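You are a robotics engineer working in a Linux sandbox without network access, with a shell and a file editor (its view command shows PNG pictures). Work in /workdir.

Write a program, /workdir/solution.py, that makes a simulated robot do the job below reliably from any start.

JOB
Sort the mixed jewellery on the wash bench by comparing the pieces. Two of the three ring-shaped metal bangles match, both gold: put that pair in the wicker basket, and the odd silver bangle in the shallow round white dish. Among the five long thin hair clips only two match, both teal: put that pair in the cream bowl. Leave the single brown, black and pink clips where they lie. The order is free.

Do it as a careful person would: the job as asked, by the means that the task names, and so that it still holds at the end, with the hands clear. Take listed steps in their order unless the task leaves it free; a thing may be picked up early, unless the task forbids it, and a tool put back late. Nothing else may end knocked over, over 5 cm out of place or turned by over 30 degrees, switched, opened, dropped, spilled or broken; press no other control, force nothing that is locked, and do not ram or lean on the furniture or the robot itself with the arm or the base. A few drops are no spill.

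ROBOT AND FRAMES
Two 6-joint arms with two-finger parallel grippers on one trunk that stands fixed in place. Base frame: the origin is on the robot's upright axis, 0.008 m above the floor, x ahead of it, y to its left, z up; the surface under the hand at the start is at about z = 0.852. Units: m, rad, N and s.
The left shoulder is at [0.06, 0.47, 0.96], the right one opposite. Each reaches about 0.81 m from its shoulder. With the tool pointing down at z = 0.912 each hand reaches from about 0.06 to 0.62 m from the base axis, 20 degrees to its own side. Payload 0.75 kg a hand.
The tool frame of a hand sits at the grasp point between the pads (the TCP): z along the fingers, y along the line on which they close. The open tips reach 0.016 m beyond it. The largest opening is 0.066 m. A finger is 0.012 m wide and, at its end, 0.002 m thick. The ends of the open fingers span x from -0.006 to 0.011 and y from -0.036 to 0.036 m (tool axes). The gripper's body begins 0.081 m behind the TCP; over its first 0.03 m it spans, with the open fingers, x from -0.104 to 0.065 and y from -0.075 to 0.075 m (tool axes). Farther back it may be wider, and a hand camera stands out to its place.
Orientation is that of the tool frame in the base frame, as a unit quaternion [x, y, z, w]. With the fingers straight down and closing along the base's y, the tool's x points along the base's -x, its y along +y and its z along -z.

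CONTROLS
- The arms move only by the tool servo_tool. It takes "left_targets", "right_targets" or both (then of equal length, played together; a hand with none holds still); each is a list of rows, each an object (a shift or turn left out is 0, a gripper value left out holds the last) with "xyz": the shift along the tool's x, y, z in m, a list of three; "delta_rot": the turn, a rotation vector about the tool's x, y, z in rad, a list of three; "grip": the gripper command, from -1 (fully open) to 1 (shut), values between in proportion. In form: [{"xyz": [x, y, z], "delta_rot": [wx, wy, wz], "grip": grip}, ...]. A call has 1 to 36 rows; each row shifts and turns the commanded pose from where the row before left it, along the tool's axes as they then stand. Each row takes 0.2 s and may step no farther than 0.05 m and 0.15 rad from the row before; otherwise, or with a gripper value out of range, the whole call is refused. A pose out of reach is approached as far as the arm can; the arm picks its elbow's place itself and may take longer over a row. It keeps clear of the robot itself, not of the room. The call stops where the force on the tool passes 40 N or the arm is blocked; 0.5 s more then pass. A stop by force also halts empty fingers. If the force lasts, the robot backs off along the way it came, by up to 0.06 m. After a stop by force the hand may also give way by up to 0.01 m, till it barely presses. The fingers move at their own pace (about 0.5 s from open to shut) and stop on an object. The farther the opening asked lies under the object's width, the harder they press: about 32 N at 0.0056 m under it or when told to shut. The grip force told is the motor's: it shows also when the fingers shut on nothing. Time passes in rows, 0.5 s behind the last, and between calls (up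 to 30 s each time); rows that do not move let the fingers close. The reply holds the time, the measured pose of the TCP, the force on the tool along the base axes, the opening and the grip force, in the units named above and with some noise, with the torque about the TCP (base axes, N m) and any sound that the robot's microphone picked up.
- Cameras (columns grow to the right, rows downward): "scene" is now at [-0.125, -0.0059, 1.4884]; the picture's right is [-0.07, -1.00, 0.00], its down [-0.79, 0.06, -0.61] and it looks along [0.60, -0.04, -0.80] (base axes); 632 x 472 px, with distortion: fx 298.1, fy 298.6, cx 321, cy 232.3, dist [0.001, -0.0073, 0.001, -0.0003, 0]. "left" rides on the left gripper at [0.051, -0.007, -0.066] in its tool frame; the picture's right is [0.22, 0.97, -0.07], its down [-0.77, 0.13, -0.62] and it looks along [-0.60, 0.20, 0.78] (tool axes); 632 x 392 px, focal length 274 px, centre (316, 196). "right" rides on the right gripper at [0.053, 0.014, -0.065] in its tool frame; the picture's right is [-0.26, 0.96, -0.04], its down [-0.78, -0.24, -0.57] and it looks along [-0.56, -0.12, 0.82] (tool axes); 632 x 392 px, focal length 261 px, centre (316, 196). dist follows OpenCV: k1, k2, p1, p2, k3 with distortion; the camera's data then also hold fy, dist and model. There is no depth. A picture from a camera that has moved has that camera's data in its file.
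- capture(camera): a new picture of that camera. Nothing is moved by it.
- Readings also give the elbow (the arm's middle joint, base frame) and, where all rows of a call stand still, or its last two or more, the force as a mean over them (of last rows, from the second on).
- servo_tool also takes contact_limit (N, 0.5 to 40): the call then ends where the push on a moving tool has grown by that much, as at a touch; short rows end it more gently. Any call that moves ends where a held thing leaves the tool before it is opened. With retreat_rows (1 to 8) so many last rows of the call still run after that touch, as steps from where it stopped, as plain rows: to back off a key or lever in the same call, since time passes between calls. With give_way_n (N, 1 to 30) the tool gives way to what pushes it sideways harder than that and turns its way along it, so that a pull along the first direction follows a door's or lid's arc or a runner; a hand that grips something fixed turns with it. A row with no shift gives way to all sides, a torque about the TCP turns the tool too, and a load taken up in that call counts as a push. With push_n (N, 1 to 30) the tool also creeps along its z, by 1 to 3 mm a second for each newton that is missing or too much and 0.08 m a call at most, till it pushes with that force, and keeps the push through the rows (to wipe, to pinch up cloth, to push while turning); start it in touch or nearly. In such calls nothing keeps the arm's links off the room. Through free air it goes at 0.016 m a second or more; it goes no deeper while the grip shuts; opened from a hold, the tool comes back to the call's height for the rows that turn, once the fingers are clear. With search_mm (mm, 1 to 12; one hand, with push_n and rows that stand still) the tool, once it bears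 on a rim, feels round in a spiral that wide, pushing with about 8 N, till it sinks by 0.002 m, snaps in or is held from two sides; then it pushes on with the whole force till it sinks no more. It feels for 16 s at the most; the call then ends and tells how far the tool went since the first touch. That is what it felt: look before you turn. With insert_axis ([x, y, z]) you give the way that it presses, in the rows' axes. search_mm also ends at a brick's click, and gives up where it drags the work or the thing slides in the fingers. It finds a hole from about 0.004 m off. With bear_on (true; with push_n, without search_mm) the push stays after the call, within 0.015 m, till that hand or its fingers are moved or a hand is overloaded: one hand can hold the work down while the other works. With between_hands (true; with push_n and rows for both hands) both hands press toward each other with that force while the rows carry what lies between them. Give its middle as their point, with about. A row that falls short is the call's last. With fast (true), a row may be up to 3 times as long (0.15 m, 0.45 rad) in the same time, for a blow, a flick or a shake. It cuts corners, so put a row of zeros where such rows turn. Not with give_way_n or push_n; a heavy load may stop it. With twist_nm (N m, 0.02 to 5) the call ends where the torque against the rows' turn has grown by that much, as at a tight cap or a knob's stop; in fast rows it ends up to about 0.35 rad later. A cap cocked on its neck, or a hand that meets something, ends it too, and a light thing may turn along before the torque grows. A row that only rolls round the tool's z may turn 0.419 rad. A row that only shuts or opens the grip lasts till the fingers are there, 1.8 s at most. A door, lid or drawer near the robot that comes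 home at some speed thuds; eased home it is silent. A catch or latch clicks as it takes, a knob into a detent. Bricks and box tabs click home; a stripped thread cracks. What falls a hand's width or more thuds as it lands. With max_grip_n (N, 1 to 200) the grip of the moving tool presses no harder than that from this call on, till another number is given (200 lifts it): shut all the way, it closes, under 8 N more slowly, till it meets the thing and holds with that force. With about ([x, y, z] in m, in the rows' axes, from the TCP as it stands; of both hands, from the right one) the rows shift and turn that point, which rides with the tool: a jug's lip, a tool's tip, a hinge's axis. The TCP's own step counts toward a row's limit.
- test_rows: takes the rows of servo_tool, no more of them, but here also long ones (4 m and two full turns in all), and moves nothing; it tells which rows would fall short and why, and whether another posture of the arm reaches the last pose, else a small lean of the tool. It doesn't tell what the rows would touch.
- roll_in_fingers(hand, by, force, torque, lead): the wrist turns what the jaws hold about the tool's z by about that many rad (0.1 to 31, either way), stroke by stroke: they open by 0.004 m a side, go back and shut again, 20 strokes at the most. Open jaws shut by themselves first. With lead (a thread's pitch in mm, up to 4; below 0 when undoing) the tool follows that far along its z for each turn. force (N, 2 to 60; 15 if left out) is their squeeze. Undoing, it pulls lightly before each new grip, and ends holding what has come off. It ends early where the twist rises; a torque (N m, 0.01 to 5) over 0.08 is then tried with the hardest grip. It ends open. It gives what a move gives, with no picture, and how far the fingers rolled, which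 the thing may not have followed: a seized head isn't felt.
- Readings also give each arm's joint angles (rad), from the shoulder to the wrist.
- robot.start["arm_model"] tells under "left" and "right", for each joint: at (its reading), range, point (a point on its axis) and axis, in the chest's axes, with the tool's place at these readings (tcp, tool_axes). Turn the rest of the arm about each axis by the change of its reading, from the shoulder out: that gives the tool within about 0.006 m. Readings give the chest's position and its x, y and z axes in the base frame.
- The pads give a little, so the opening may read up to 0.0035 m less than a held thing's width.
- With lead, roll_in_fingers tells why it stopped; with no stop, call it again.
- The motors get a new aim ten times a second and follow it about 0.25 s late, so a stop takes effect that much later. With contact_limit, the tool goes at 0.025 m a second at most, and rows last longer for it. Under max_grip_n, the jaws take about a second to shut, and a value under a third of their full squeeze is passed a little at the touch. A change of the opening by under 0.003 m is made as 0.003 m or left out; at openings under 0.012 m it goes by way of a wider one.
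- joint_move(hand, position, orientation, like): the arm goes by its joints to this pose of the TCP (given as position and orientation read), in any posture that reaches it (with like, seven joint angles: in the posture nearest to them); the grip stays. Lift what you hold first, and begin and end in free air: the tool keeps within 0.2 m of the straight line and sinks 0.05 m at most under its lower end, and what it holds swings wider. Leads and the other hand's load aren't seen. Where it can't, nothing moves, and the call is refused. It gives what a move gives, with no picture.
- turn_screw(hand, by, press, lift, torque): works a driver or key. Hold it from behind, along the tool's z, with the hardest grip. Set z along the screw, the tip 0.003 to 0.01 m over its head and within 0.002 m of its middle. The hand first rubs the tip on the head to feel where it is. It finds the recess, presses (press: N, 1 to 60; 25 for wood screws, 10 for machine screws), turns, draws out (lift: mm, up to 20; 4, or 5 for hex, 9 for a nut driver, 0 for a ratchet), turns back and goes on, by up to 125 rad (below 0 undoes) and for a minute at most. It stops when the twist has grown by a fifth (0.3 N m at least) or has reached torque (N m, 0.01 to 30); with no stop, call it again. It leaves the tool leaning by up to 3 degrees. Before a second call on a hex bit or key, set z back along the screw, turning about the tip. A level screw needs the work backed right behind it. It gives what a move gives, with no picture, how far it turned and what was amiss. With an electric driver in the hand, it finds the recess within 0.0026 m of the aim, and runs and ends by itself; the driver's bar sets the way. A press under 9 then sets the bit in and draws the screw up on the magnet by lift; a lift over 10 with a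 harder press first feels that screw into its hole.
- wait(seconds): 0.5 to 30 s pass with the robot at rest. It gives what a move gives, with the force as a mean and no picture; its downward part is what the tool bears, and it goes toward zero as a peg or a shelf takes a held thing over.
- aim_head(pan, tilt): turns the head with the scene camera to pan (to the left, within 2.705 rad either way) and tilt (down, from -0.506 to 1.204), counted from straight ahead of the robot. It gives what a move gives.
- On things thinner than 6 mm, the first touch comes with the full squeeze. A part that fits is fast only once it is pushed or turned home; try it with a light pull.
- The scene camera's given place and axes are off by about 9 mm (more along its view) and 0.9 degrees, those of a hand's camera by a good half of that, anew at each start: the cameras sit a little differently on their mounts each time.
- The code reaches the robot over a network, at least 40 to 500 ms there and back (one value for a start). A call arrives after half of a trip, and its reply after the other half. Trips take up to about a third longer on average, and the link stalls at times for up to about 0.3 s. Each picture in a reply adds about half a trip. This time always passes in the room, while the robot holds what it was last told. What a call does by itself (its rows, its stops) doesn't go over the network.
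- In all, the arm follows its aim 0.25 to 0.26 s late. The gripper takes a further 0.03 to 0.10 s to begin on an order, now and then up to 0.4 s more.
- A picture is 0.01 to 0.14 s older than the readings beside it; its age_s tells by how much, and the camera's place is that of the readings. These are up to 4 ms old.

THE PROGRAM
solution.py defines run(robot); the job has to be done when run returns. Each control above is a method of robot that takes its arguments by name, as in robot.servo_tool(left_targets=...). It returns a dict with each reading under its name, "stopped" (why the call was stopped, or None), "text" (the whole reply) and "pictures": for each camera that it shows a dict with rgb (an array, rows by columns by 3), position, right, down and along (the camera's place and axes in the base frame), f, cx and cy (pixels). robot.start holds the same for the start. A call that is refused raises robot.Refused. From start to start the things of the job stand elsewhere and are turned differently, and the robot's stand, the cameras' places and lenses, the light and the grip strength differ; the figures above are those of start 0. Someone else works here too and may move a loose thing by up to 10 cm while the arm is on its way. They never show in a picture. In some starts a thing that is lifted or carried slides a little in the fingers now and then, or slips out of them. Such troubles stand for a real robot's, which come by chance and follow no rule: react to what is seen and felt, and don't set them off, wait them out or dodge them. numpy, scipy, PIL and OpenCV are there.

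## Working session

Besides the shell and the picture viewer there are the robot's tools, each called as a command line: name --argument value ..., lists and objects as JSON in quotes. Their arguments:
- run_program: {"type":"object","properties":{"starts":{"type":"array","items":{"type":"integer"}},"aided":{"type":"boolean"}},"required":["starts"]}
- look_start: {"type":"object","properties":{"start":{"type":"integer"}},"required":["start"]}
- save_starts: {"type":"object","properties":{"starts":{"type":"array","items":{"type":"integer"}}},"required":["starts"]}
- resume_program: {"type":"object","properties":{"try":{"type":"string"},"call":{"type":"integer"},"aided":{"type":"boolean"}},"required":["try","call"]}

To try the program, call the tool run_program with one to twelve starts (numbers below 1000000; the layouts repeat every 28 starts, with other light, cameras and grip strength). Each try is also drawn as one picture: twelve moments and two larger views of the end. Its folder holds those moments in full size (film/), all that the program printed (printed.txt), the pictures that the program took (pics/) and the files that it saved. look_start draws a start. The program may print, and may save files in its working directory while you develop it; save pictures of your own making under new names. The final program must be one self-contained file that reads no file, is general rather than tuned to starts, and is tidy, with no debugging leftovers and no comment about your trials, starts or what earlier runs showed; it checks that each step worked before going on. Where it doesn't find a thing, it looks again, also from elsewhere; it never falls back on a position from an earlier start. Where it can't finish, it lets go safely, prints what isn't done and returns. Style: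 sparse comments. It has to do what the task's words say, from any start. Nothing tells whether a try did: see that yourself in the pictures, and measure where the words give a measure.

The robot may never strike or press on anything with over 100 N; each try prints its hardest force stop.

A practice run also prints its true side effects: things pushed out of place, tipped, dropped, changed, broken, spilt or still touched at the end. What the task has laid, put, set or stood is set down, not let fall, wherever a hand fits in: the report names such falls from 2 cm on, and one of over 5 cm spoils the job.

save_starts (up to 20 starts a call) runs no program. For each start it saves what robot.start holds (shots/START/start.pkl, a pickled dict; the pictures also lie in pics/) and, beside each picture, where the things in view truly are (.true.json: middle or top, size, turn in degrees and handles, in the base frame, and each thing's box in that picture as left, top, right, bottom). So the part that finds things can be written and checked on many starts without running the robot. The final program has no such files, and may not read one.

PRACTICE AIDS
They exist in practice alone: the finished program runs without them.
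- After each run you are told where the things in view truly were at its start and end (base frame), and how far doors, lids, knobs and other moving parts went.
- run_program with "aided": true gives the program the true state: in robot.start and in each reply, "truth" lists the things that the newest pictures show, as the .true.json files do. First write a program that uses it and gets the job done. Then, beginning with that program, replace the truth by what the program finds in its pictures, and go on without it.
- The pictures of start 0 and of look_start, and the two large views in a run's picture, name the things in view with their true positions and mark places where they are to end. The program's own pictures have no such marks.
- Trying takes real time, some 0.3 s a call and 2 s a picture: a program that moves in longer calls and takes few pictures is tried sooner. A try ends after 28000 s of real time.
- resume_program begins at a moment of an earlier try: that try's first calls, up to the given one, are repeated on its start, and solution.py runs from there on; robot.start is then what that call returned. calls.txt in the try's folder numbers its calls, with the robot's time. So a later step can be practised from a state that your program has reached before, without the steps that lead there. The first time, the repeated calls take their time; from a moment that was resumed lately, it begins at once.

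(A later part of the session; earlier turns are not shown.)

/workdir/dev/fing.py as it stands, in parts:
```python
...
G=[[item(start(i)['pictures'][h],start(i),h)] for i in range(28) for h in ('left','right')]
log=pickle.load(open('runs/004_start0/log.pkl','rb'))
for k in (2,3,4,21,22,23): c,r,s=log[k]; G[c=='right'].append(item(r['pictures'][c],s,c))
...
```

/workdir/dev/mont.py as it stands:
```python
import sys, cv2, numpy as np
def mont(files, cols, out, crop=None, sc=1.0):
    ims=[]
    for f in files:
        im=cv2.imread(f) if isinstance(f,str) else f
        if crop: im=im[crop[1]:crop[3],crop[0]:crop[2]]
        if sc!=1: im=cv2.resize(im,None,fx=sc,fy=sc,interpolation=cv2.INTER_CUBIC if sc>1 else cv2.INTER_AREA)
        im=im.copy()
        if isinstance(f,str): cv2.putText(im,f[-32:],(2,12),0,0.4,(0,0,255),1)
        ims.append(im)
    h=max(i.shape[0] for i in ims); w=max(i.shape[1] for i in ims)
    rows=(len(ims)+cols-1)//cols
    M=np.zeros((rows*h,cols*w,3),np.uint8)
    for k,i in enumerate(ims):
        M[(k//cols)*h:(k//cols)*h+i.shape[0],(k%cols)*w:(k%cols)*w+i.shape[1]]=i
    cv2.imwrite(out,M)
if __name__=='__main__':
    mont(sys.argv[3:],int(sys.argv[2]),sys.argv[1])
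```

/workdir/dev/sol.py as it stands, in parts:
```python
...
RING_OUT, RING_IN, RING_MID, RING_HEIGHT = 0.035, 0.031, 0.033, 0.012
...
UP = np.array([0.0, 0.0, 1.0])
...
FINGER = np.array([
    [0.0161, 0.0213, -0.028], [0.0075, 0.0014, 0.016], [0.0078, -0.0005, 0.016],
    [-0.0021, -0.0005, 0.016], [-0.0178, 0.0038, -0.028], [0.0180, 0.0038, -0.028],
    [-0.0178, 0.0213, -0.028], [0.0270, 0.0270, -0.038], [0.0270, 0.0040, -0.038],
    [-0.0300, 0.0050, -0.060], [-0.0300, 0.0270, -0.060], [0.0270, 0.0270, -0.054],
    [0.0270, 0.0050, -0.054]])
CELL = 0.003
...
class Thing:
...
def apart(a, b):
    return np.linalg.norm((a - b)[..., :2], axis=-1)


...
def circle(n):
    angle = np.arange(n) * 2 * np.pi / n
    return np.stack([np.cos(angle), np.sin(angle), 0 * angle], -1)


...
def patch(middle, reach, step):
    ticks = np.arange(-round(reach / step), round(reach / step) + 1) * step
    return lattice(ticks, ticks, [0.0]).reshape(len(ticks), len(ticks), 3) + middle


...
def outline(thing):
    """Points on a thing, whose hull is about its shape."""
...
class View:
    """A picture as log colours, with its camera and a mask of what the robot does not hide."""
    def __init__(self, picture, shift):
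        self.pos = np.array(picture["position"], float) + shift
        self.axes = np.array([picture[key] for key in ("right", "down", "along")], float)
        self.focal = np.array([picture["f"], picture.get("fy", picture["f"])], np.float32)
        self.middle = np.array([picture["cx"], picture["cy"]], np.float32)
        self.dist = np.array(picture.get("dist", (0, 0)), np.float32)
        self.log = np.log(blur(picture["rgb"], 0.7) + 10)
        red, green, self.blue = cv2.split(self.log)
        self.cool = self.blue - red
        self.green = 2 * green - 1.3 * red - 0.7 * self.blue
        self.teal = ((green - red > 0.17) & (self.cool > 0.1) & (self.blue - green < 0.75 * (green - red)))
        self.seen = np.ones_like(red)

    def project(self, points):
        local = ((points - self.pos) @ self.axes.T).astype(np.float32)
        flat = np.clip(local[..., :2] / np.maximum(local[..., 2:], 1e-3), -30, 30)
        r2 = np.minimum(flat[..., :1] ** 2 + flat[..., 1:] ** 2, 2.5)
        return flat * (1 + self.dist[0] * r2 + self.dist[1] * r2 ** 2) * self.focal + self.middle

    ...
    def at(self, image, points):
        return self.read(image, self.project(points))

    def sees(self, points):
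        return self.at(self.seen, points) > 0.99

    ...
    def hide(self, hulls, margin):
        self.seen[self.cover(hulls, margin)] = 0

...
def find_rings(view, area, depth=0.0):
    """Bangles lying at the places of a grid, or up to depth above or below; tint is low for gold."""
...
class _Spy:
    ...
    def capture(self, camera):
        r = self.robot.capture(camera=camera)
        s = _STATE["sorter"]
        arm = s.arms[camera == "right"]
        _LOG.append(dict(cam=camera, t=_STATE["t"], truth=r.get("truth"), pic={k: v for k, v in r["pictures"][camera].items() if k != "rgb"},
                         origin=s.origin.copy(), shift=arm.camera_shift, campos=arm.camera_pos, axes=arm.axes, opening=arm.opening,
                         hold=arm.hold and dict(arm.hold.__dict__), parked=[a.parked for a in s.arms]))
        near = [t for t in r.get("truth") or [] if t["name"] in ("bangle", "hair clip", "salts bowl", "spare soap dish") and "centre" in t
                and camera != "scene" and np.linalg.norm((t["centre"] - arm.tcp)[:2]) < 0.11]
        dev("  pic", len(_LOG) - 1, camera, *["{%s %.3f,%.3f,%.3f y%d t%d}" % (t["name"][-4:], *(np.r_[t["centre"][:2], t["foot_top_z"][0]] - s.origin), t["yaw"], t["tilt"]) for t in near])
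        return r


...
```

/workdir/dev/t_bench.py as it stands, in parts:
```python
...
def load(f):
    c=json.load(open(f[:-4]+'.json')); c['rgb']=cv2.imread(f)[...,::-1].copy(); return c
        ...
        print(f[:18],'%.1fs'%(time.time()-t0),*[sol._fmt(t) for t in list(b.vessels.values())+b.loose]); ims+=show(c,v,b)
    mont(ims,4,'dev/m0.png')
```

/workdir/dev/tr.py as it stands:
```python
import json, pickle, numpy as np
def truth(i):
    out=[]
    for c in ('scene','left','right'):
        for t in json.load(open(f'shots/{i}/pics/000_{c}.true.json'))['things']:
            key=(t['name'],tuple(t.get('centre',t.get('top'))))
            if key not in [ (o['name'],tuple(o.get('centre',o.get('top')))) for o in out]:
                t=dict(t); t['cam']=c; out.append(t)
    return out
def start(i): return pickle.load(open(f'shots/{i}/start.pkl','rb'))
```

```bash
cd /workdir; grep -v '    \.' runs/007_start0/dev.txt | cut -c1-330
```

```text
   4.8   pic 0 left
   4.8 calibrate left [-0.0003 -0.0013  0.0073] 0.6859
   7.9   pic 1 right
   7.9 calibrate right [-0.0035 -0.0006  0.002 ] 0.8529
   7.9   pic 2 scene
   7.9 survey <bowl 0.318,-0.153,0.000 y0 k1.02 s0.89 t-0.03> <dish 0.508,-0.021,0.000 y0 k1.00 s0.90 t-0.00> <basket 0.327,0.037,0.000 y3 k1.00 s0.73 t0.00> <gold 0.279,0.169,0.000 y0 k1.00 s0.91 t-0.18> <silver 0.460,-0.183,0.000 y0 k1.00 s0.91 t-0.03> <gold 0.402,0.211,0.000 y0 k1.00 s0.89 t-0.19> <teal 0.375,-0.327,0.000 y96
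   7.9 grasp <gold 0.279,0.169,0.000 y0 k1.00 s0.91 t-0.18> left 0 0 0.026 0.1534
  12.0   pic 3 left {ngle 0.292,0.182,-0.008 y-50 t0}
  12.0 spot <gold 0.300,0.182,-0.018 y0 k1.00 s0.92 t-1.05>
  12.0   pic 4 scene
  12.0 spot <gold 0.279,0.169,0.000 y0 k1.00 s0.90 t-0.21>
  12.0 register [ 0.0208  0.0132 -0.0184] [0.0208 0.0132 0.8416]
  12.0 grasp <gold 0.279,0.169,0.000 y0 k1.00 s0.91 t-0.18> left 0 0 0.026 0.1532
  13.9   pic 5 left {ngle 0.399,0.214,0.010 y-9 t0} {ngle 0.271,0.169,0.010 y-50 t0}
  13.9 spot <gold 0.277,0.172,-0.001 y0 k1.00 s0.89 t-1.13>
  13.9 register [-0.0022  0.0029 -0.0013] [0.0186 0.0161 0.8402]
  16.2   pic 6 left {ngle 0.401,0.211,0.012 y-9 t0} {ngle 0.273,0.166,0.012 y-50 t0}
  16.2 spot <gold 0.275,0.165,0.003 y0 k1.00 s0.82 t-0.85>
  16.2 register [-0.0038 -0.0032  0.0033] [0.0148 0.0129 0.8435]
  17.8   pic 7 left {ngle 0.405,0.214,0.009 y-9 t0} {ngle 0.277,0.169,0.009 y-50 t0}
  17.8 spot <gold 0.279,0.168,0.001 y0 k1.00 s0.84 t-0.86>
  17.8 register [ 0.0002 -0.0007  0.0012] [0.015  0.0122 0.8447]
  22.5 touch True [ 0.0007 -0.001   0.0081]
  23.8 shut 0.0066
  25.6 holds 0.0066
  25.6 release 0.1531 [-0.0433 -0.0144  0.008 ] [0. 0.]
  27.5 holds 0.0066
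  27.5   pic 8 scene
  27.5 basket 0.757 0.7279
  28.9   pic 9 scene
  28.9 basket 0.7573 0.7279
  36.5 set True [ 0.0008 -0.001  -0.002 ]
  41.1   pic 10 left {ngle 0.286,0.022,0.005 y-60 t0}
  41.1 spot <gold 0.291,0.023,-0.004 y0 k1.00 s0.81 t-0.79>
  44.1   pic 11 scene
  44.1 survey <bowl 0.319,-0.153,0.000 y0 k1.02 s0.89 t-0.03> <dish 0.508,-0.021,0.000 y0 k1.00 s0.89 t-0.00> <basket 0.328,0.039,0.000 y2 k0.99 s0.74 t0.00> <silver 0.461,-0.183,0.000 y0 k1.00 s0.91 t-0.03> <gold 0.402,0.211,0.000 y0 k1.00 s0.89 t-0.20> <teal 0.375,-0.327,0.000 y97 k1.00 s0.80 t-0.02> <teal 0.305,-0.326,0.000 y
  44.1 grasp <gold 0.402,0.211,0.000 y0 k1.00 s0.89 t-0.20> left 0 0 0.026 0.2429
  48.0   pic 12 left {ngle 0.405,0.215,-0.001 y-9 t0}
  48.0 spot <gold 0.415,0.213,-0.010 y0 k1.00 s0.88 t-0.85>
  48.0   pic 13 scene
  48.0 spot <silver 0.402,0.211,0.000 y0 k1.00 s0.82 t-0.19>
  48.0 register [ 0.0136  0.0019 -0.01  ] [0.0287 0.0141 0.8428]
  48.0 grasp <gold 0.402,0.211,0.000 y0 k1.00 s0.89 t-0.20> left 0 0 0.026 0.2428
  49.7   pic 14 left {ngle 0.391,0.213,0.009 y-9 t0}
  49.7 spot <gold 0.400,0.215,0.001 y0 k1.00 s0.88 t-0.97>
  49.7 register [-0.0015  0.0035  0.0006] [0.0272 0.0176 0.8434]
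  52.0   pic 15 left {ngle 0.393,0.209,0.009 y-9 t0}
  52.0 spot
  56.3   pic 16 scene
  56.3 survey <bowl 0.319,-0.153,0.000 y0 k1.02 s0.89 t-0.03> <dish 0.508,-0.021,0.000 y0 k0.99 s0.89 t-0.00> <basket 0.328,0.039,0.000 y2 k1.00 s0.74 t0.00> <silver 0.461,-0.183,0.000 y0 k1.00 s0.91 t-0.04> <gold 0.402,0.211,0.000 y0 k1.00 s0.89 t-0.20> <teal 0.375,-0.326,0.000 y96 k1.00 s0.80 t-0.02> <teal 0.305,-0.325,0.000 y
  56.3 grasp <gold 0.402,0.211,0.000 y0 k1.00 s0.89 t-0.20> left 0 0 0.026 0.2357
  60.3   pic 17 left {ngle 0.393,0.209,0.009 y-9 t0}
  60.3 spot <gold 0.401,0.208,-0.001 y0 k1.00 s0.87 t-0.98>
  60.3 register [-0.0011 -0.0028 -0.0007] [0.0261 0.0148 0.8427]
  64.1   pic 18 left {ngle 0.394,0.212,0.009 y-9 t0}
  64.1 spot
  68.6   pic 19 scene
  68.6 survey <bowl 0.318,-0.153,0.000 y0 k1.02 s0.89 t-0.03> <dish 0.508,-0.021,0.000 y0 k0.99 s0.89 t-0.00> <basket 0.328,0.039,0.000 y2 k0.99 s0.75 t0.00> <silver 0.460,-0.183,0.000 y0 k1.00 s0.91 t-0.03> <gold 0.402,0.211,0.000 y0 k1.00 s0.89 t-0.20> <teal 0.375,-0.326,0.000 y96 k1.00 s0.80 t-0.02> <teal 0.305,-0.325,0.000 y
  68.6 grasp <teal 0.375,-0.326,0.000 y96 k1.00 s0.80 t-0.02> right -20 0 0.032 1.306
  73.1   pic 20 right {clip 0.290,-0.336,0.009 y-97 t0} {clip 0.362,-0.339,0.009 y-82 t0}
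  73.1 spot <teal 0.365,-0.333,0.000 y97 k1.00 s0.80 t-0.03> <teal 0.288,-0.345,0.000 y86 k1.00 s0.65 t-0.03>
  73.1 register [-0.0097 -0.0062  0.    ] [0.0163 0.0086 0.8427]
  75.3   pic 21 right {clip 0.300,-0.330,0.009 y-97 t0} {clip 0.372,-0.333,0.009 y-82 t0}
  75.3 spot <teal 0.374,-0.327,0.000 y96 k1.00 s0.76 t-0.02> <teal 0.294,-0.326,0.000 y88 k1.00 s0.43 t-0.03>
  75.3 register [-0.0014 -0.0008  0.    ] [0.0149 0.0078 0.8427]
  79.9 touch True [ 0.0006 -0.0004  0.0088]
  81.3 shut 0.0116
  83.0 holds 0.0116
  83.0 release 0.8157 [0.    0.    0.028] [20.  0.]
  85.1 holds 0.0116
  85.1   pic 22 right {clip 0.329,-0.133,0.116 y-104 t1} {bowl 0.317,-0.155,0.000 y28 t0}
  85.1 rim <bowl 0.315,-0.145,0.000 y0 k1.04 s0.68 t-0.09>
  85.1 register [-0.0033  0.0074  0.    ] [0.0116 0.0152 0.8516]
  86.5   pic 23 right {clip 0.320,-0.157,0.042 y-104 t3} {bowl 0.320,-0.162,0.000 y28 t0}
  86.5 rim <bowl 0.309,-0.156,0.000 y0 k1.12 s0.52 t-0.10>
  86.5 register [-0.0087 -0.0033  0.    ] [0.0029 0.0119 0.8516]
  95.0 set True [0.0006 0.0008 0.001 ]
  99.6   pic 24 right {clip 0.322,-0.160,0.010 y-104 t59} {bowl 0.328,-0.159,0.000 y28 t0}
  99.6 spot <teal 0.322,-0.153,0.026 y73 k1.00 s0.67 t-0.06>
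 102.5   pic 25 scene
 102.5 survey <bowl 0.318,-0.153,0.000 y0 k1.02 s0.88 t-0.04> <dish 0.508,-0.021,0.000 y0 k1.00 s0.89 t-0.00> <basket 0.328,0.039,0.000 y2 k0.99 s0.74 t0.00> <silver 0.461,-0.183,0.000 y0 k1.00 s0.90 t-0.03> <gold 0.402,0.211,0.000 y0 k1.00 s0.89 t-0.19> <teal 0.305,-0.326,0.000 y81 k1.00 s0.79 t-0.02>
 102.5 grasp <teal 0.305,-0.326,0.000 y81 k1.00 s0.79 t-0.02> right 0 8 0.032 4.481
 109.7   pic 26 right {clip 0.313,-0.333,0.000 y-97 t0} {clip 0.238,-0.325,0.000 y177 t0} {clip 0.244,-0.230,0.000 y112 t0}
 109.7 spot <teal 0.317,-0.320,0.000 y82 k1.00 s0.74 t-0.03>
 109.7   pic 27 scene
 109.7 spot <teal 0.306,-0.326,0.000 y81 k1.00 s0.80 t-0.02>
 109.7 register [0.0123 0.0058 0.    ] [0.0152 0.0177 0.8516]
 109.7 grasp <teal 0.305,-0.326,0.000 y82 k1.00 s0.79 t-0.02> right 0 8 0.032 4.527
 113.7   pic 28 right {clip 0.301,-0.339,0.000 y-97 t0} {clip 0.226,-0.331,0.000 y177 t0} {clip 0.232,-0.236,0.000 y112 t0}
 113.7 spot <teal 0.305,-0.327,0.000 y82 k1.00 s0.63 t-0.03>
 113.7 register [-0.0002 -0.0009  0.    ] [0.015  0.0168 0.8516]
 115.9   pic 29 right {clip 0.301,-0.338,0.000 y-97 t0} {clip 0.226,-0.330,0.000 y177 t0} {clip 0.232,-0.235,0.000 y112 t0}
 115.9 spot <teal 0.302,-0.326,0.000 y82 k1.00 s0.61 t-0.03>
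 115.9 register [-0.0027  0.0001  0.    ] [0.0123 0.0169 0.8516]
 122.7 touch True [0.0005 0.0003 0.0009]
 124.1 shut 0.0116
 125.8 holds 0.0116
 125.8 release 2.461 [-0.0055  0.0095  0.0317] [8. 0.]
 129.4 holds 0.0116
 129.4   pic 30 right {clip 0.317,-0.151,0.118 y166 t7} {clip 0.313,-0.165,0.010 y-104 t59} {bowl 0.319,-0.164,-0.000 y28 t0}
 129.4 rim <bowl 0.319,-0.156,0.000 y0 k1.04 s0.78 t-0.10>
 129.4 register [ 0.0012 -0.003   0.    ] [0.0135 0.0139 0.8525]
 131.6   pic 31 right {clip 0.306,-0.147,0.057 y166 t7} {clip 0.311,-0.162,0.010 y-104 t59} {bowl 0.317,-0.161,-0.000 y28 t0}
 131.6 rim <bowl 0.318,-0.154,0.000 y0 k1.03 s0.72 t-0.11>
 131.6 register [ 0.    -0.001  0.   ] [0.0135 0.0129 0.8525]
 137.7 set False [ 0.0008  0.0004 -0.0002]
 143.3   pic 32 right {clip 0.325,-0.148,0.014 y125 t33} {clip 0.311,-0.162,0.006 y-104 t63} {bowl 0.317,-0.160,-0.000 y28 t0}
 143.3 spot <teal 0.328,-0.142,0.026 y126 k1.00 s0.70 t-0.04> <teal 0.313,-0.159,0.026 y69 k1.00 s0.53 t-0.04>
 145.8   pic 33 scene
 145.8 survey <bowl 0.318,-0.153,0.000 y0 k1.02 s0.87 t-0.03> <dish 0.508,-0.021,0.000 y0 k0.99 s0.89 t-0.00> <basket 0.328,0.039,0.000 y2 k1.00 s0.74 t0.00> <silver 0.460,-0.183,0.000 y0 k1.00 s0.91 t-0.03> <gold 0.402,0.211,0.000 y0 k1.00 s0.89 t-0.20>
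 145.8 grasp <silver 0.460,-0.183,0.000 y0 k1.00 s0.91 t-0.03> right 28 0 0.026 3.468
 150.7   pic 34 right {ngle 0.465,-0.190,-0.000 y92 t0}
 150.7 spot
 153.8   pic 35 scene
 153.8 survey <bowl 0.318,-0.153,0.000 y0 k1.02 s0.87 t-0.03> <dish 0.508,-0.021,0.000 y0 k1.00 s0.89 t-0.00> <basket 0.328,0.039,0.000 y2 k0.99 s0.74 t0.00> <silver 0.461,-0.183,0.000 y0 k1.00 s0.91 t-0.04> <gold 0.402,0.211,0.000 y0 k1.00 s0.89 t-0.19>
 153.8 grasp <silver 0.461,-0.183,0.000 y0 k1.00 s0.91 t-0.04> right 28 0 0.026 3.454
 158.7   pic 36 right {ngle 0.465,-0.190,-0.000 y92 t0}
 158.7 spot
 161.8   pic 37 scene
 161.8 survey <bowl 0.318,-0.153,0.000 y0 k1.02 s0.87 t-0.03> <dish 0.508,-0.021,0.000 y0 k0.99 s0.89 t-0.00> <basket 0.328,0.039,0.000 y2 k0.99 s0.74 t0.00> <silver 0.460,-0.183,0.000 y0 k1.00 s0.91 t-0.03> <gold 0.402,0.211,0.000 y0 k1.00 s0.88 t-0.20>
 161.8 grasp <gold 0.402,0.211,0.000 y0 k1.00 s0.88 t-0.20> left 0 0 0.026 0.2429
 165.9   pic 38 left {ngle 0.406,0.214,-0.000 y-9 t0}
 165.9 spot <gold 0.416,0.213,-0.008 y0 k1.00 s0.87 t-0.92>
 165.9   pic 39 scene
 165.9 spot <silver 0.402,0.211,0.000 y0 k1.00 s0.82 t-0.17>
 165.9 register [ 0.0138  0.0019 -0.0084] [0.0273 0.0148 0.8441]
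 165.9 grasp <gold 0.402,0.211,0.000 y0 k1.00 s0.88 t-0.20> left 0 0 0.026 0.2428
 167.7   pic 40 left {ngle 0.393,0.212,0.008 y-9 t0}
 167.7 spot <gold 0.402,0.214,-0.001 y0 k1.00 s0.89 t-0.92>
 167.7 register [-0.0001  0.0025 -0.0013] [0.0272 0.0173 0.8428]
 170.2   pic 41 left {ngle 0.393,0.210,0.009 y-9 t0}
 170.2 spot
 174.5   pic 42 scene
 174.5 survey <bowl 0.318,-0.153,0.000 y0 k1.02 s0.87 t-0.03> <dish 0.508,-0.021,0.000 y0 k0.99 s0.89 t-0.00> <basket 0.328,0.039,0.000 y2 k0.99 s0.74 t0.00> <silver 0.461,-0.183,0.000 y0 k1.00 s0.90 t-0.03> <gold 0.402,0.211,0.000 y0 k1.00 s0.89 t-0.20>
 174.5 grasp <gold 0.402,0.211,0.000 y0 k1.00 s0.89 t-0.20> left 0 0 0.026 0.243
 179.0   pic 43 left {ngle 0.393,0.210,0.009 y-9 t0}
 179.0 spot <gold 0.401,0.208,0.001 y0 k1.00 s0.88 t-1.04>
 179.0 register [-0.0012 -0.0032  0.0006] [0.026  0.0141 0.8434]
 181.3   pic 44 left {ngle 0.394,0.213,0.009 y-9 t0}
 181.3 spot
 185.6   pic 45 scene
 185.6 survey <bowl 0.318,-0.153,0.000 y0 k1.02 s0.87 t-0.03> <dish 0.508,-0.021,0.000 y0 k0.99 s0.89 t-0.00> <basket 0.328,0.039,0.000 y2 k0.99 s0.74 t0.00> <silver 0.461,-0.183,0.000 y0 k1.00 s0.90 t-0.03> <gold 0.402,0.211,0.000 y0 k1.00 s0.89 t-0.20>
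 185.6 grasp <silver 0.461,-0.183,0.000 y0 k1.00 s0.90 t-0.03> right 28 0 0.026 3.614
 190.4   pic 46 right {ngle 0.453,-0.191,0.009 y92 t0}
 190.4 spot <silver 0.523,-0.207,0.007 y0 k1.00 s0.42 t0.08>
 193.5   pic 47 scene
 193.5 survey <bowl 0.318,-0.153,0.000 y0 k1.02 s0.87 t-0.03> <dish 0.508,-0.021,0.000 y0 k1.00 s0.89 t-0.00> <basket 0.328,0.039,0.000 y2 k1.00 s0.74 t0.00> <silver 0.461,-0.183,0.000 y0 k1.00 s0.90 t-0.03> <gold 0.402,0.211,0.000 y0 k1.00 s0.89 t-0.20>
 193.5 grasp <silver 0.461,-0.183,0.000 y0 k1.00 s0.90 t-0.03> right 28 0 0.026 3.599
 198.2   pic 48 right {ngle 0.453,-0.191,0.009 y92 t0}
 198.2 spot <silver 0.530,-0.212,0.000 y0 k1.00 s0.41 t0.05>
 201.2   pic 49 scene
 201.2 survey <bowl 0.318,-0.153,0.000 y0 k1.02 s0.87 t-0.03> <dish 0.508,-0.021,0.000 y0 k0.99 s0.89 t-0.00> <basket 0.328,0.039,0.000 y2 k0.99 s0.74 t0.00> <silver 0.460,-0.183,0.000 y0 k1.00 s0.91 t-0.03> <gold 0.402,0.211,0.000 y0 k1.00 s0.89 t-0.21>
 205.1   pic 50 right {ngle 0.453,-0.191,0.009 y92 t0}
 205.1 search [ 0.4026 -0.1527  0.    ] <silver 0.455,-0.188,-0.002 y0 k1.00 s0.88 t0.23> <teal 0.280,-0.168,0.000 y63 k1.00 s0.66 t-0.08> <teal 0.305,-0.147,0.000 y131 k1.00 s0.47 t-0.05>
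 211.5   pic 51 left {dish 0.502,-0.025,0.009 y-82 t0}
 211.5 search [0.4682 0.0385 0.    ]
 218.2   pic 52 right {clip 0.313,-0.149,0.023 y125 t33} {clip 0.299,-0.163,0.015 y-104 t63} {ngle 0.453,-0.191,0.009 y92 t0} {bowl 0.305,-0.161,0.009 y28 t0}
 218.2 search [ 0.3176 -0.1527  0.    ] <silver 0.461,-0.188,-0.007 y0 k1.00 s0.90 t0.04> <teal 0.297,-0.164,0.000 y69 k1.00 s0.68 t-0.04> <teal 0.306,-0.130,0.000 y127 k1.00 s0.60 t-0.03>
 223.1   pic 53 right {dish 0.502,-0.025,0.009 y-82 t0}
 223.1 search [ 0.508  -0.0214  0.    ]
 230.9   pic 54 left {ngle 0.275,0.020,0.015 y-60 t0}
 230.9 search [0.3282 0.0385 0.    ] <silver 0.278,0.028,-0.003 y0 k1.00 s0.72 t-0.14>
 230.9 grasp <silver 0.278,0.028,-0.003 y0 k1.00 s0.72 t-0.14> right 20 -8 0.026 5.874
 239.1   pic 55 right {ngle 0.275,0.020,0.015 y-60 t0}
 239.1 spot <gold 0.270,0.035,0.013 y0 k1.00 s0.72 t-0.85>
 239.1 register [-0.0082  0.0072  0.0161] [0.0177 0.0214 0.8594]
 242.7   pic 56 right {ngle 0.283,0.013,-0.001 y-60 t0}
 242.7 spot <gold 0.277,0.023,-0.002 y0 k1.00 s0.61 t-0.65>
 242.7 register [-0.0018 -0.0046  0.0013] [0.016  0.0168 0.8607]
 243.6   pic 57 right {ngle 0.285,0.017,-0.003 y-60 t0}
 243.6 spot <gold 0.278,0.027,-0.004 y0 k1.00 s0.59 t-0.69>
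 243.6 register [-0.0006 -0.0005 -0.0014] [0.0153 0.0163 0.8593]
 248.3 touch True [0.0003 0.0006 0.0068]
 249.6 shut 0.004
 251.4 holds 0.0033
 251.4 release 3.698 [0.     0.     0.0149] [-27.7039  -8.    ]
 255.1 holds 0.0033
 255.1   pic 58 right {ngle 0.468,-0.038,0.059 y-169 t12} {dish 0.513,-0.027,-0.014 y-82 t0}
 255.1 rim <dish 0.503,-0.026,0.000 y0 k0.93 s0.81 t-0.06> <dish 0.518,0.005,0.000 y0 k0.88 s0.64 t-0.05>
 255.1 register [-0.0051 -0.005   0.    ] [0.0102 0.0113 0.8662]
 258.0   pic 59 right {ngle 0.509,-0.029,0.026 y-169 t12} {dish 0.518,-0.022,-0.014 y-82 t0}
 258.0 rim <dish 0.506,-0.024,0.000 y0 k0.86 s0.49 t-0.05>
 258.0 register [-0.0015 -0.0024  0.    ] [0.0087 0.0089 0.8662]
 262.6 set False [ 0.0006  0.0005 -0.0005]
 267.1   pic 60 right {ngle 0.518,-0.020,-0.009 y-177 t0} {dish 0.518,-0.021,-0.014 y-81 t0}
 267.1 spot
 270.3   pic 61 scene
 270.3 survey <bowl 0.318,-0.153,0.000 y0 k1.02 s0.87 t-0.02> <dish 0.503,-0.022,0.000 y0 k1.02 s0.73 t-0.03> <basket 0.329,0.038,0.000 y4 k1.00 s0.71 t0.00> <silver 0.461,-0.183,0.000 y0 k1.00 s0.91 t-0.03> <silver 0.402,0.211,0.000 y0 k1.00 s0.88 t-0.19>
 274.1   pic 62 right {clip 0.330,-0.144,-0.000 y125 t33} {clip 0.316,-0.158,-0.008 y-104 t63} {ngle 0.470,-0.186,-0.014 y92 t0} {bowl 0.322,-0.156,-0.014 y28 t0}
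 274.1 search [ 0.4026 -0.1527  0.    ] <teal 0.334,-0.140,0.000 y127 k1.00 s0.46 t-0.05>
 280.5   pic 63 left
 280.5 search [0.469 0.038 0.   ]
 287.0   pic 64 right {clip 0.330,-0.144,-0.000 y125 t33} {clip 0.316,-0.158,-0.008 y-104 t63} {bowl 0.322,-0.156,-0.014 y28 t0}
 287.0 search [ 0.3176 -0.1527  0.    ] <teal 0.332,-0.131,0.000 y125 k1.00 s0.75 t-0.04> <teal 0.319,-0.151,0.000 y70 k1.00 s0.60 t-0.06>
 291.5   pic 65 right {ngle 0.518,-0.020,-0.009 y-177 t0} {ngle 0.470,-0.186,-0.014 y92 t0} {dish 0.518,-0.021,-0.014 y-81 t0}
 291.5 search [ 0.5026 -0.022   0.    ] <gold 0.521,-0.010,-0.014 y0 k1.00 s0.89 t-0.95>
 291.5 grasp <gold 0.521,-0.010,-0.014 y0 k1.00 s0.89 t-0.95> left -20 8 0.026 7.159
 301.5   pic 66 left {ngle 0.518,-0.020,-0.009 y-177 t0} {dish 0.518,-0.021,-0.014 y-81 t0}
 301.5 spot <gold 0.520,-0.025,-0.020 y0 k1.00 s0.89 t-0.87>
 301.5   pic 67 scene
 301.5 spot
 301.5 register [-0.0005 -0.0146 -0.0062] [ 0.0082 -0.0058  0.86  ]
 301.5 grasp <gold 0.521,-0.010,-0.014 y0 k1.00 s0.89 t-0.95> left 28 -8 0.026 7.563
 307.6   pic 68 left {ngle 0.519,-0.005,-0.003 y-177 t0} {dish 0.519,-0.006,-0.008 y-81 t0}
 307.6 spot <gold 0.526,-0.008,-0.008 y0 k1.00 s0.84 t-1.15>
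 307.6 register [0.0056 0.0024 0.0054] [ 0.0138 -0.0034  0.8654]
 309.3   pic 69 left {ngle 0.513,-0.008,-0.008 y-177 t0} {dish 0.513,-0.009,-0.013 y-81 t0}
 309.3 spot <gold 0.521,-0.009,-0.015 y0 k1.00 s0.77 t-0.95>
 309.3 register [ 0.0003  0.0009 -0.001 ] [ 0.0141 -0.0025  0.8644]
 315.4 touch True [ 0.0005 -0.0032  0.0093]
 316.8 shut 0.0036
 318.5 holds 0.0036
 318.5 release 0.3782 [ 0.0447 -0.0088  0.008 ] [-28.   0.]
 320.9 holds 0.0036
 320.9   pic 70 scene
 320.9 basket 0.7586 0.7052
 323.0   pic 71 scene
 323.0 basket 0.7475 0.7052
 332.9 set True [ 0.0019 -0.0009 -0.0078]
 337.6   pic 72 left {ngle 0.373,0.037,-0.006 y-139 t0}
 337.6 spot
 340.6   pic 73 scene
 340.6 survey <bowl 0.318,-0.153,0.000 y0 k1.02 s0.87 t-0.02> <dish 0.508,-0.016,0.000 y0 k0.99 s0.89 t-0.00> <basket 0.328,0.039,0.000 y2 k0.99 s0.74 t0.00> <silver 0.461,-0.183,0.000 y0 k1.00 s0.91 t-0.03> <silver 0.402,0.211,0.000 y0 k1.00 s0.88 t-0.20>
```

View /workdir/runs/007_start0/film.png

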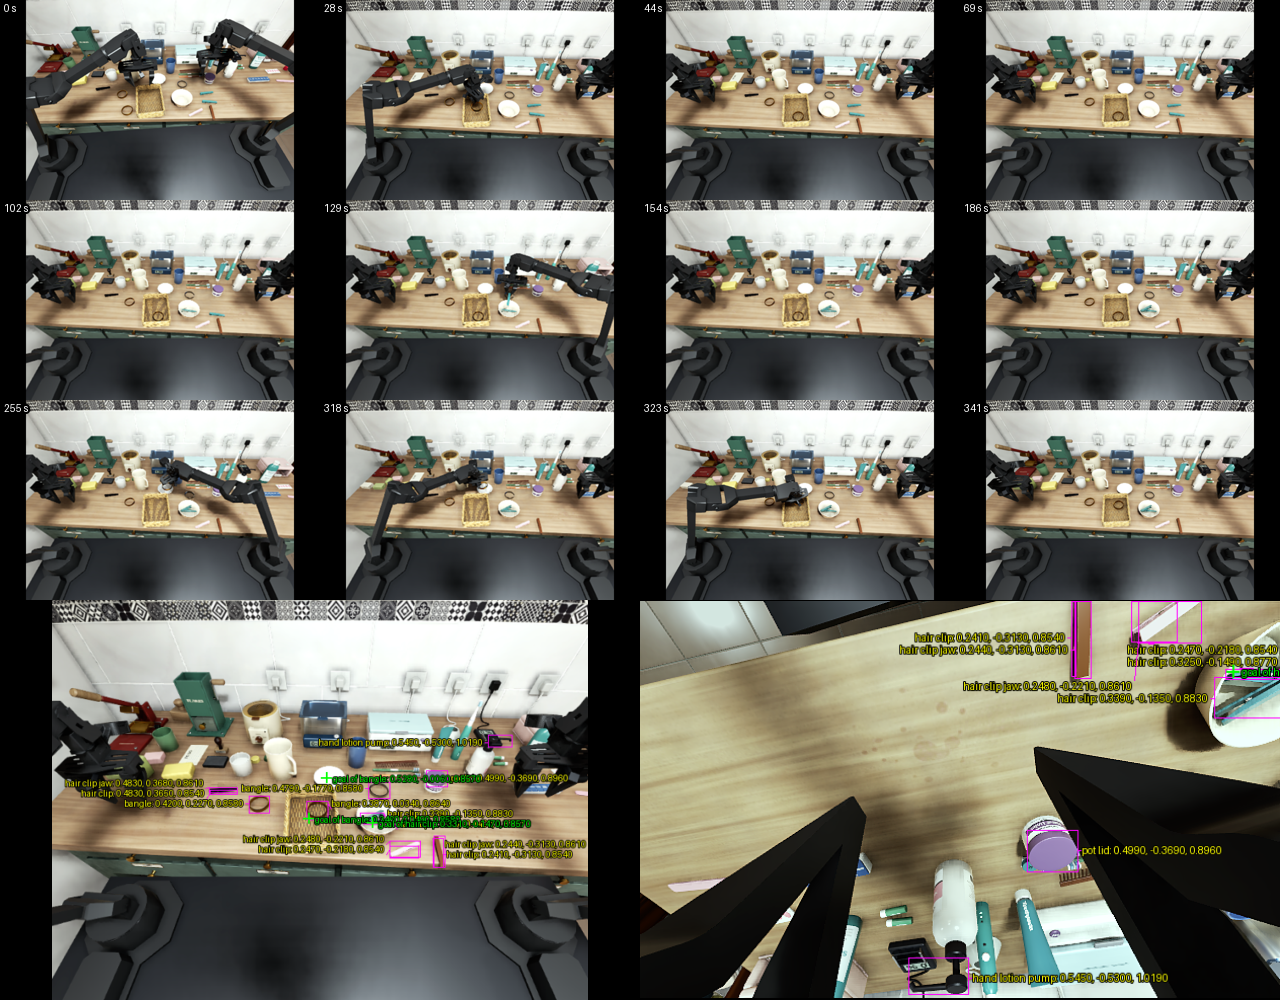

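```bash
cd /workdir && ls runs/007_start0/pics | head -8; cat > dev/rl.py <<'E'
import sys,glob,pickle,json; sys.path[:0]=['dev']
from mont import *
from sol import *; import sol
def rundir(n): return glob.glob('runs/%03d_*'%int(n))[0]
_C={}
def entries(n):
    if n not in _C:
        d=rundir(n); L=pickle.load(open(d+'/log.pkl','rb'))
        F=sorted(glob.glob(d+'/pics/*.png')); F=F[len(F)-len(L):]
        for e,f in zip(L,F): e['file']=f; assert e['cam'] in f
        _C[n]=L
    return _C[n]
def getview(e):
    pic=dict(e['pic'],rgb=cv2.imread(e['file'])[...,::-1].copy())
    if e['cam']=='scene': return View(pic,-UP*.86),pic
    v=View(pic,e['axes']@e['shift']-e['origin'])
    tcp=np.array(pic['position'])-e['axes']@e['campos']
    v.hide([tcp-e['origin']+((FINGER+[0,e['opening']/2,0])*[1,s,1])@e['axes'].T for s in (1,-1)],4)
    v.tcp=tcp-e['origin']
    return v,pic
def draw(im,v,t,col=(0,0,255)):
    for p in v.project(outline(t)): cv2.circle(im,(int(p[0]),int(p[1])),1,col,-1)
if __name__=='__main__':
    L=entries(sys.argv[1]); ims=[]
    for k in sys.argv[2:]:
        im=cv2.imread(L[int(k)]['file']); cv2.putText(im,k,(4,22),0,.8,(0,0,255),2); ims.append(im)
    mont(ims,2 if len(ims)<5 else 3,'dev/m0.png',sc=1 if len(ims)<5 else .8)
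E
python3 dev/rl.py 7 15 34 46 54 60 72 23 24 32
```

```text
000_left.json
000_left.png
000_right.json
000_right.png
000_scene.json
000_scene.png
004_left.json
004_left.png
```

View /workdir/dev/m0.png

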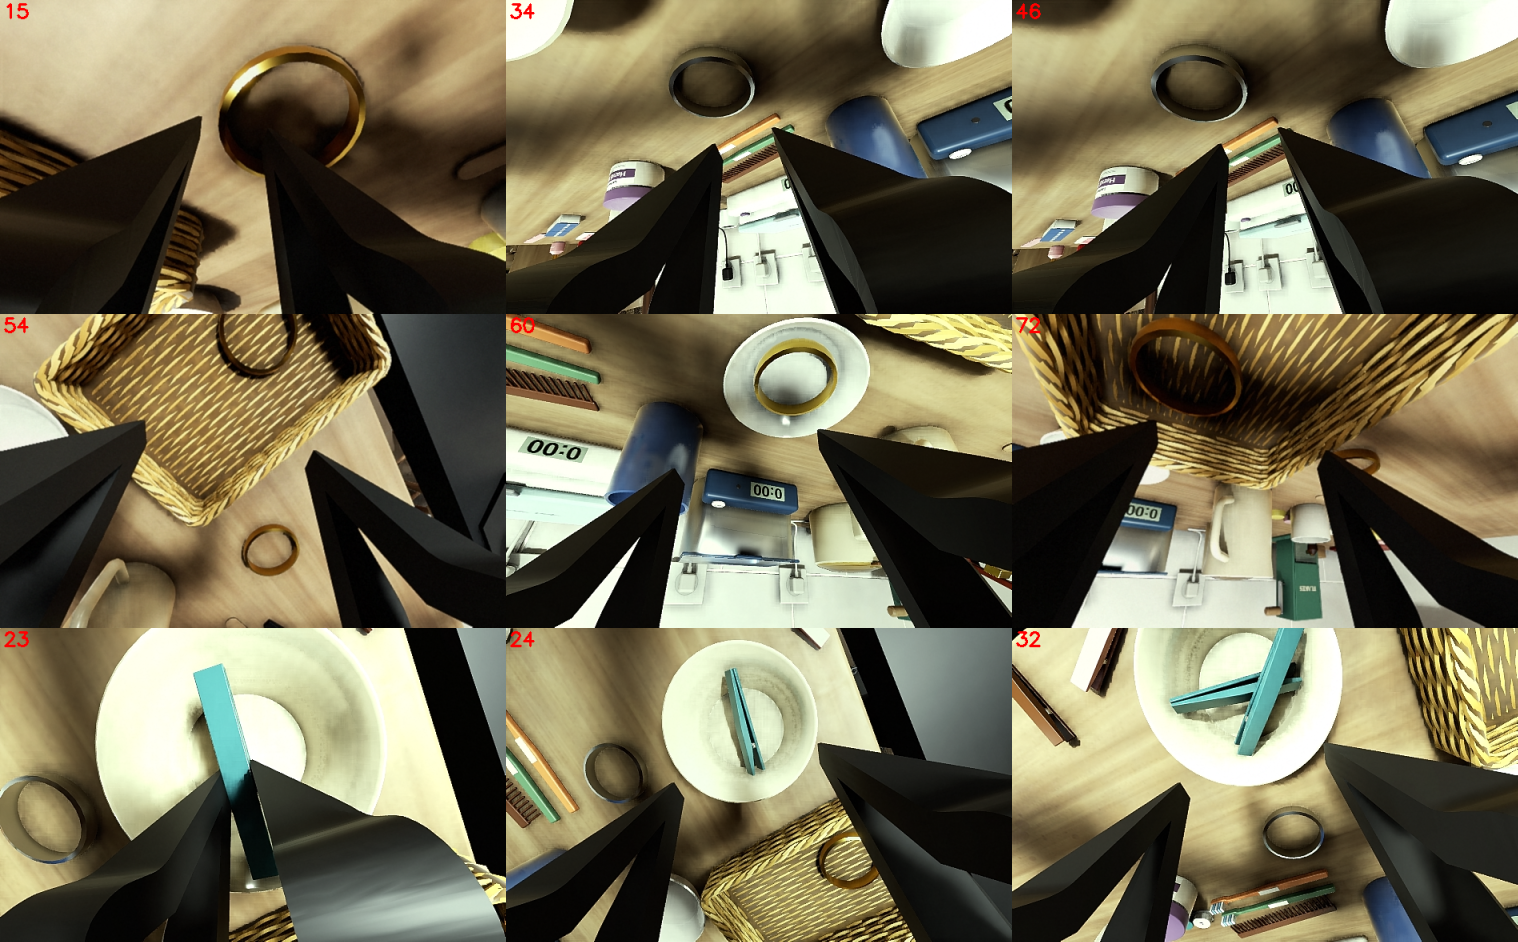

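```bash
cd /workdir && cat > dev/t_ring.py <<'E'
import sys; sys.path[:0]=['dev']
from rl import *
hol=sol.is_hollow
def h2(view,ring):
    ring.unlike=-1; ring.dark=0; ring.gcool=0; ring.hol=hol(view,ring); return True
sol.is_hollow=h2
for n in sys.argv[1:]:
  for k,e in enumerate(entries(n)):
    if e['cam']=='scene' or k<2: continue
    v,pic=getview(e)
    for t in e['truth']:
        if t['name']!='bangle' or t['tilt']>5: continue
        p=np.r_[t['centre'][:2],t['foot_top_z'][0]]-e['origin']
        if apart(p,v.tcp)>0.13 or not v.sees(outline(Thing('gold',p))).mean()>.4: continue
        R=find_rings(v,patch(p,0.05,CELL),0.015)
        print(n,k,'d%.2f'%np.linalg.norm(p-v.pos),*['[%s s%.2f u%.2f t%.2f dk%.2f g%.2f %s]'%(np.round((r.pos-p)*1000).astype(int),r.score,r.unlike,r.tint,r.dark,r.gcool,'' if r.hol else 'REJ') for r in R[:2]])
E
python3 dev/t_ring.py 7
```

```text
7 3 d0.24 [[ 21  -1 -12] s0.58 u0.15 t-0.09 dk-0.38 g-0.85 ] [[-6 -3  8] s0.53 u0.19 t0.05 dk-0.01 g-0.86 REJ]
7 3 d0.18 [[  7   0 -10] s0.92 u0.03 t-1.05 dk-1.31 g-0.37 ]
7 5 d0.21 [[ 16   1 -12] s0.68 u0.08 t-0.33 dk-0.49 g-0.79 ] [[-16 -59  -1] s0.30 u0.12 t-0.01 dk-0.11 g-0.50 ]
7 5 d0.17 [[  5   3 -12] s0.89 u0.02 t-1.13 dk-1.62 g-0.34 ] [[-45 -26  -1] s0.37 u0.15 t-0.43 dk-1.62 g-0.23 ]
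7 6 d0.11 [[ 2  0 -8] s0.83 u0.05 t-0.89 dk-1.09 g-0.39 ] [[ 64  14 -16] s0.44 u0.56 t0.26 dk0.93 g-0.81 REJ]
7 7 d0.11 [[ 2 -1 -7] s0.84 u0.07 t-0.86 dk-1.18 g-0.40 ] [[ 58  11 -15] s0.43 u0.65 t0.38 dk1.21 g-0.92 REJ]
7 10 d0.17 [[ 5  1 -9] s0.81 u0.06 t-0.79 dk-1.07 g-0.78 ]
7 12 d0.18 [[11 -2 -9] s0.88 u0.13 t-0.87 dk-1.03 g-0.56 ]
7 14 d0.17 [[ 9  2 -8] s0.89 u0.09 t-0.95 dk-1.08 g-0.51 ] [[40 58 -4] s0.31 u0.14 t-0.14 dk-0.44 g-0.42 ]
7 15 d0.11 [[ 6 -1 -5] s0.80 u0.55 t-0.34 dk0.38 g-0.91 REJ]
7 17 d0.17 [[  8  -1 -10] s0.88 u0.09 t-1.04 dk-1.12 g-0.51 ]
7 18 d0.11 [[ 6 -1 -5] s0.83 u0.52 t-0.36 dk0.46 g-0.91 REJ]
7 32 d0.24 [[  9   1 -13] s0.89 u0.09 t0.09 dk-0.75 g-0.48 ]
7 34 d0.19 [[  6   0 -13] s0.86 u0.19 t0.07 dk-0.38 g-0.60 REJ]
7 36 d0.19 [[  6   1 -13] s0.85 u0.18 t0.05 dk-0.38 g-0.59 REJ]
7 38 d0.18 [[ 9 -1 -8] s0.87 u0.12 t-0.95 dk-1.14 g-0.54 ]
7 40 d0.17 [[ 9  2 -9] s0.89 u0.09 t-0.95 dk-1.14 g-0.52 ]
7 41 d0.11 [[ 7 -2 -5] s0.81 u0.54 t-0.37 dk0.44 g-0.89 REJ]
7 43 d0.17 [[ 8 -1 -9] s0.87 u0.09 t-1.03 dk-1.18 g-0.51 ]
7 44 d0.11 [[ 7 -1 -5] s0.83 u0.47 t-0.38 dk0.36 g-0.92 REJ] [[ 36  60 -10] s0.32 u0.18 t-0.05 dk-0.36 g-0.52 REJ]
7 46 d0.18 [[  5   0 -12] s0.82 u0.18 t0.04 dk-0.48 g-0.57 REJ] [[ 83 -23 -11] s0.41 u0.15 t0.09 dk-0.16 g-0.55 ]
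7 48 d0.18 [[  5   0 -13] s0.84 u0.18 t0.01 dk-0.53 g-0.57 REJ] [[46 -3 15] s0.36 u0.12 t0.12 dk-0.07 g-0.50 ]
7 50 d0.23 [[  2   4 -10] s0.88 u0.02 t0.24 dk-0.81 g-0.38 ]
7 52 d0.26 [[  8   4 -16] s0.90 u0.05 t0.04 dk-0.82 g-0.40 ] [[ 26 -58 -13] s0.38 u0.13 t-0.09 dk-0.57 g-0.41 ]
7 53 d0.26
7 54 d0.22 [[  4   8 -17] s0.72 u0.05 t-0.14 dk-1.61 g-0.80 ]
7 55 d0.16 [[-5 15 -1] s0.72 u0.08 t-0.85 dk-0.86 g-0.56 ]
7 56 d0.10 [[-7 10 -1] s0.61 u0.10 t-0.65 dk-1.04 g-0.59 ] [[  1 -27  16] s0.40 u0.63 t0.10 dk-1.01 g-0.69 REJ]
7 57 d0.09 [[-7 10 -2] s0.59 u0.13 t-0.68 dk-1.08 g-0.54 ] [[-7 50 -3] s0.42 u0.13 t0.26 dk0.26 g-0.69 ]
7 60 d0.20 [[ 6 11 -4] s0.90 u0.05 t-1.16 dk-0.99 g-0.04 ] [[38  7  1] s0.34 u0.26 t0.46 dk0.65 g-0.52 REJ]
7 62 d0.27 [[  7   3 -16] s0.90 u0.02 t-0.02 dk-0.73 g-0.34 ]
7 64 d0.28 [[  9   7 -17] s0.90 u0.04 t0.02 dk-0.89 g-0.36 ] [[ 13 -59 -12] s0.37 u0.06 t-0.04 dk-0.43 g-0.37 ]
7 65 d0.23 [[  7  11 -15] s0.90 u0.00 t-0.56 dk-1.18 g0.00 ]
7 65 d0.26 [[ -3   0 -17] s0.84 u0.01 t-0.09 dk-0.91 g-0.29 ]
7 66 d0.19 [[  2  -5 -11] s0.90 u0.03 t-0.87 dk-0.77 g-0.04 ]
7 68 d0.15 [[ 8 -3 -5] s0.84 u0.01 t-1.15 dk-0.92 g-0.05 ] [[ 77 -36 -13] s0.31 u0.08 t-0.06 dk-0.32 g-0.05 ]
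7 69 d0.10 [[ 8 -2 -6] s0.77 u0.04 t-0.95 dk-0.54 g-0.05 ] [[-17   8   1] s0.35 u0.17 t-0.02 dk-0.57 g-0.04 REJ]
7 72 d0.17 [[10 -1 -3] s0.62 u0.21 t-0.41 dk0.14 g-0.99 REJ] [[-42  33  -7] s0.38 u0.29 t-0.22 dk-0.63 g-0.66 REJ]
```

```bash
cd /workdir && cat > dev/t_dim.py <<'E'
import sys; sys.path[:0]=['dev']
from rl import *
sol.is_hollow=lambda v,r: True
ims=[]
for k in (7,15,69,34):
    e=entries(7)[k]; v,pic=getview(e)
    t=min([t for t in e['truth'] if t['name']=='bangle'],key=lambda t:np.linalg.norm(t['centre']-e['origin']-v.tcp))
    p=np.r_[t['centre'][:2],t['foot_top_z'][0]]-e['origin']
    r=find_rings(v,patch(p,0.03,CELL),0.015)[0]
    P=patch(r.pos+UP*RING_HEIGHT,0.05,0.0002)
    im=np.ascontiguousarray((255*(v.at(pic['rgb'],P)/255)**.6).astype('u1')[...,::-1])
    for rad in (RING_OUT,RING_IN):
        for q in circle(36): cv2.circle(im,(int(250+q[0]*rad/.0002),int(250+q[1]*rad/.0002)),1,(0,0,255),-1)
    ims.append(im)
mont(ims,2,'dev/m0.png')
E
python3 dev/t_dim.py; python3 - <<'E'
import sys; sys.path[:0]=['/workdir/dev']
import os; os.chdir('/workdir')
from tr import *
print(sorted({tuple(t['size']) for i in range(28) for t in truth(i) if t['name']=='bangle'}))
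E
```

```text
[(0.07, 0.07, 0.012)]
```

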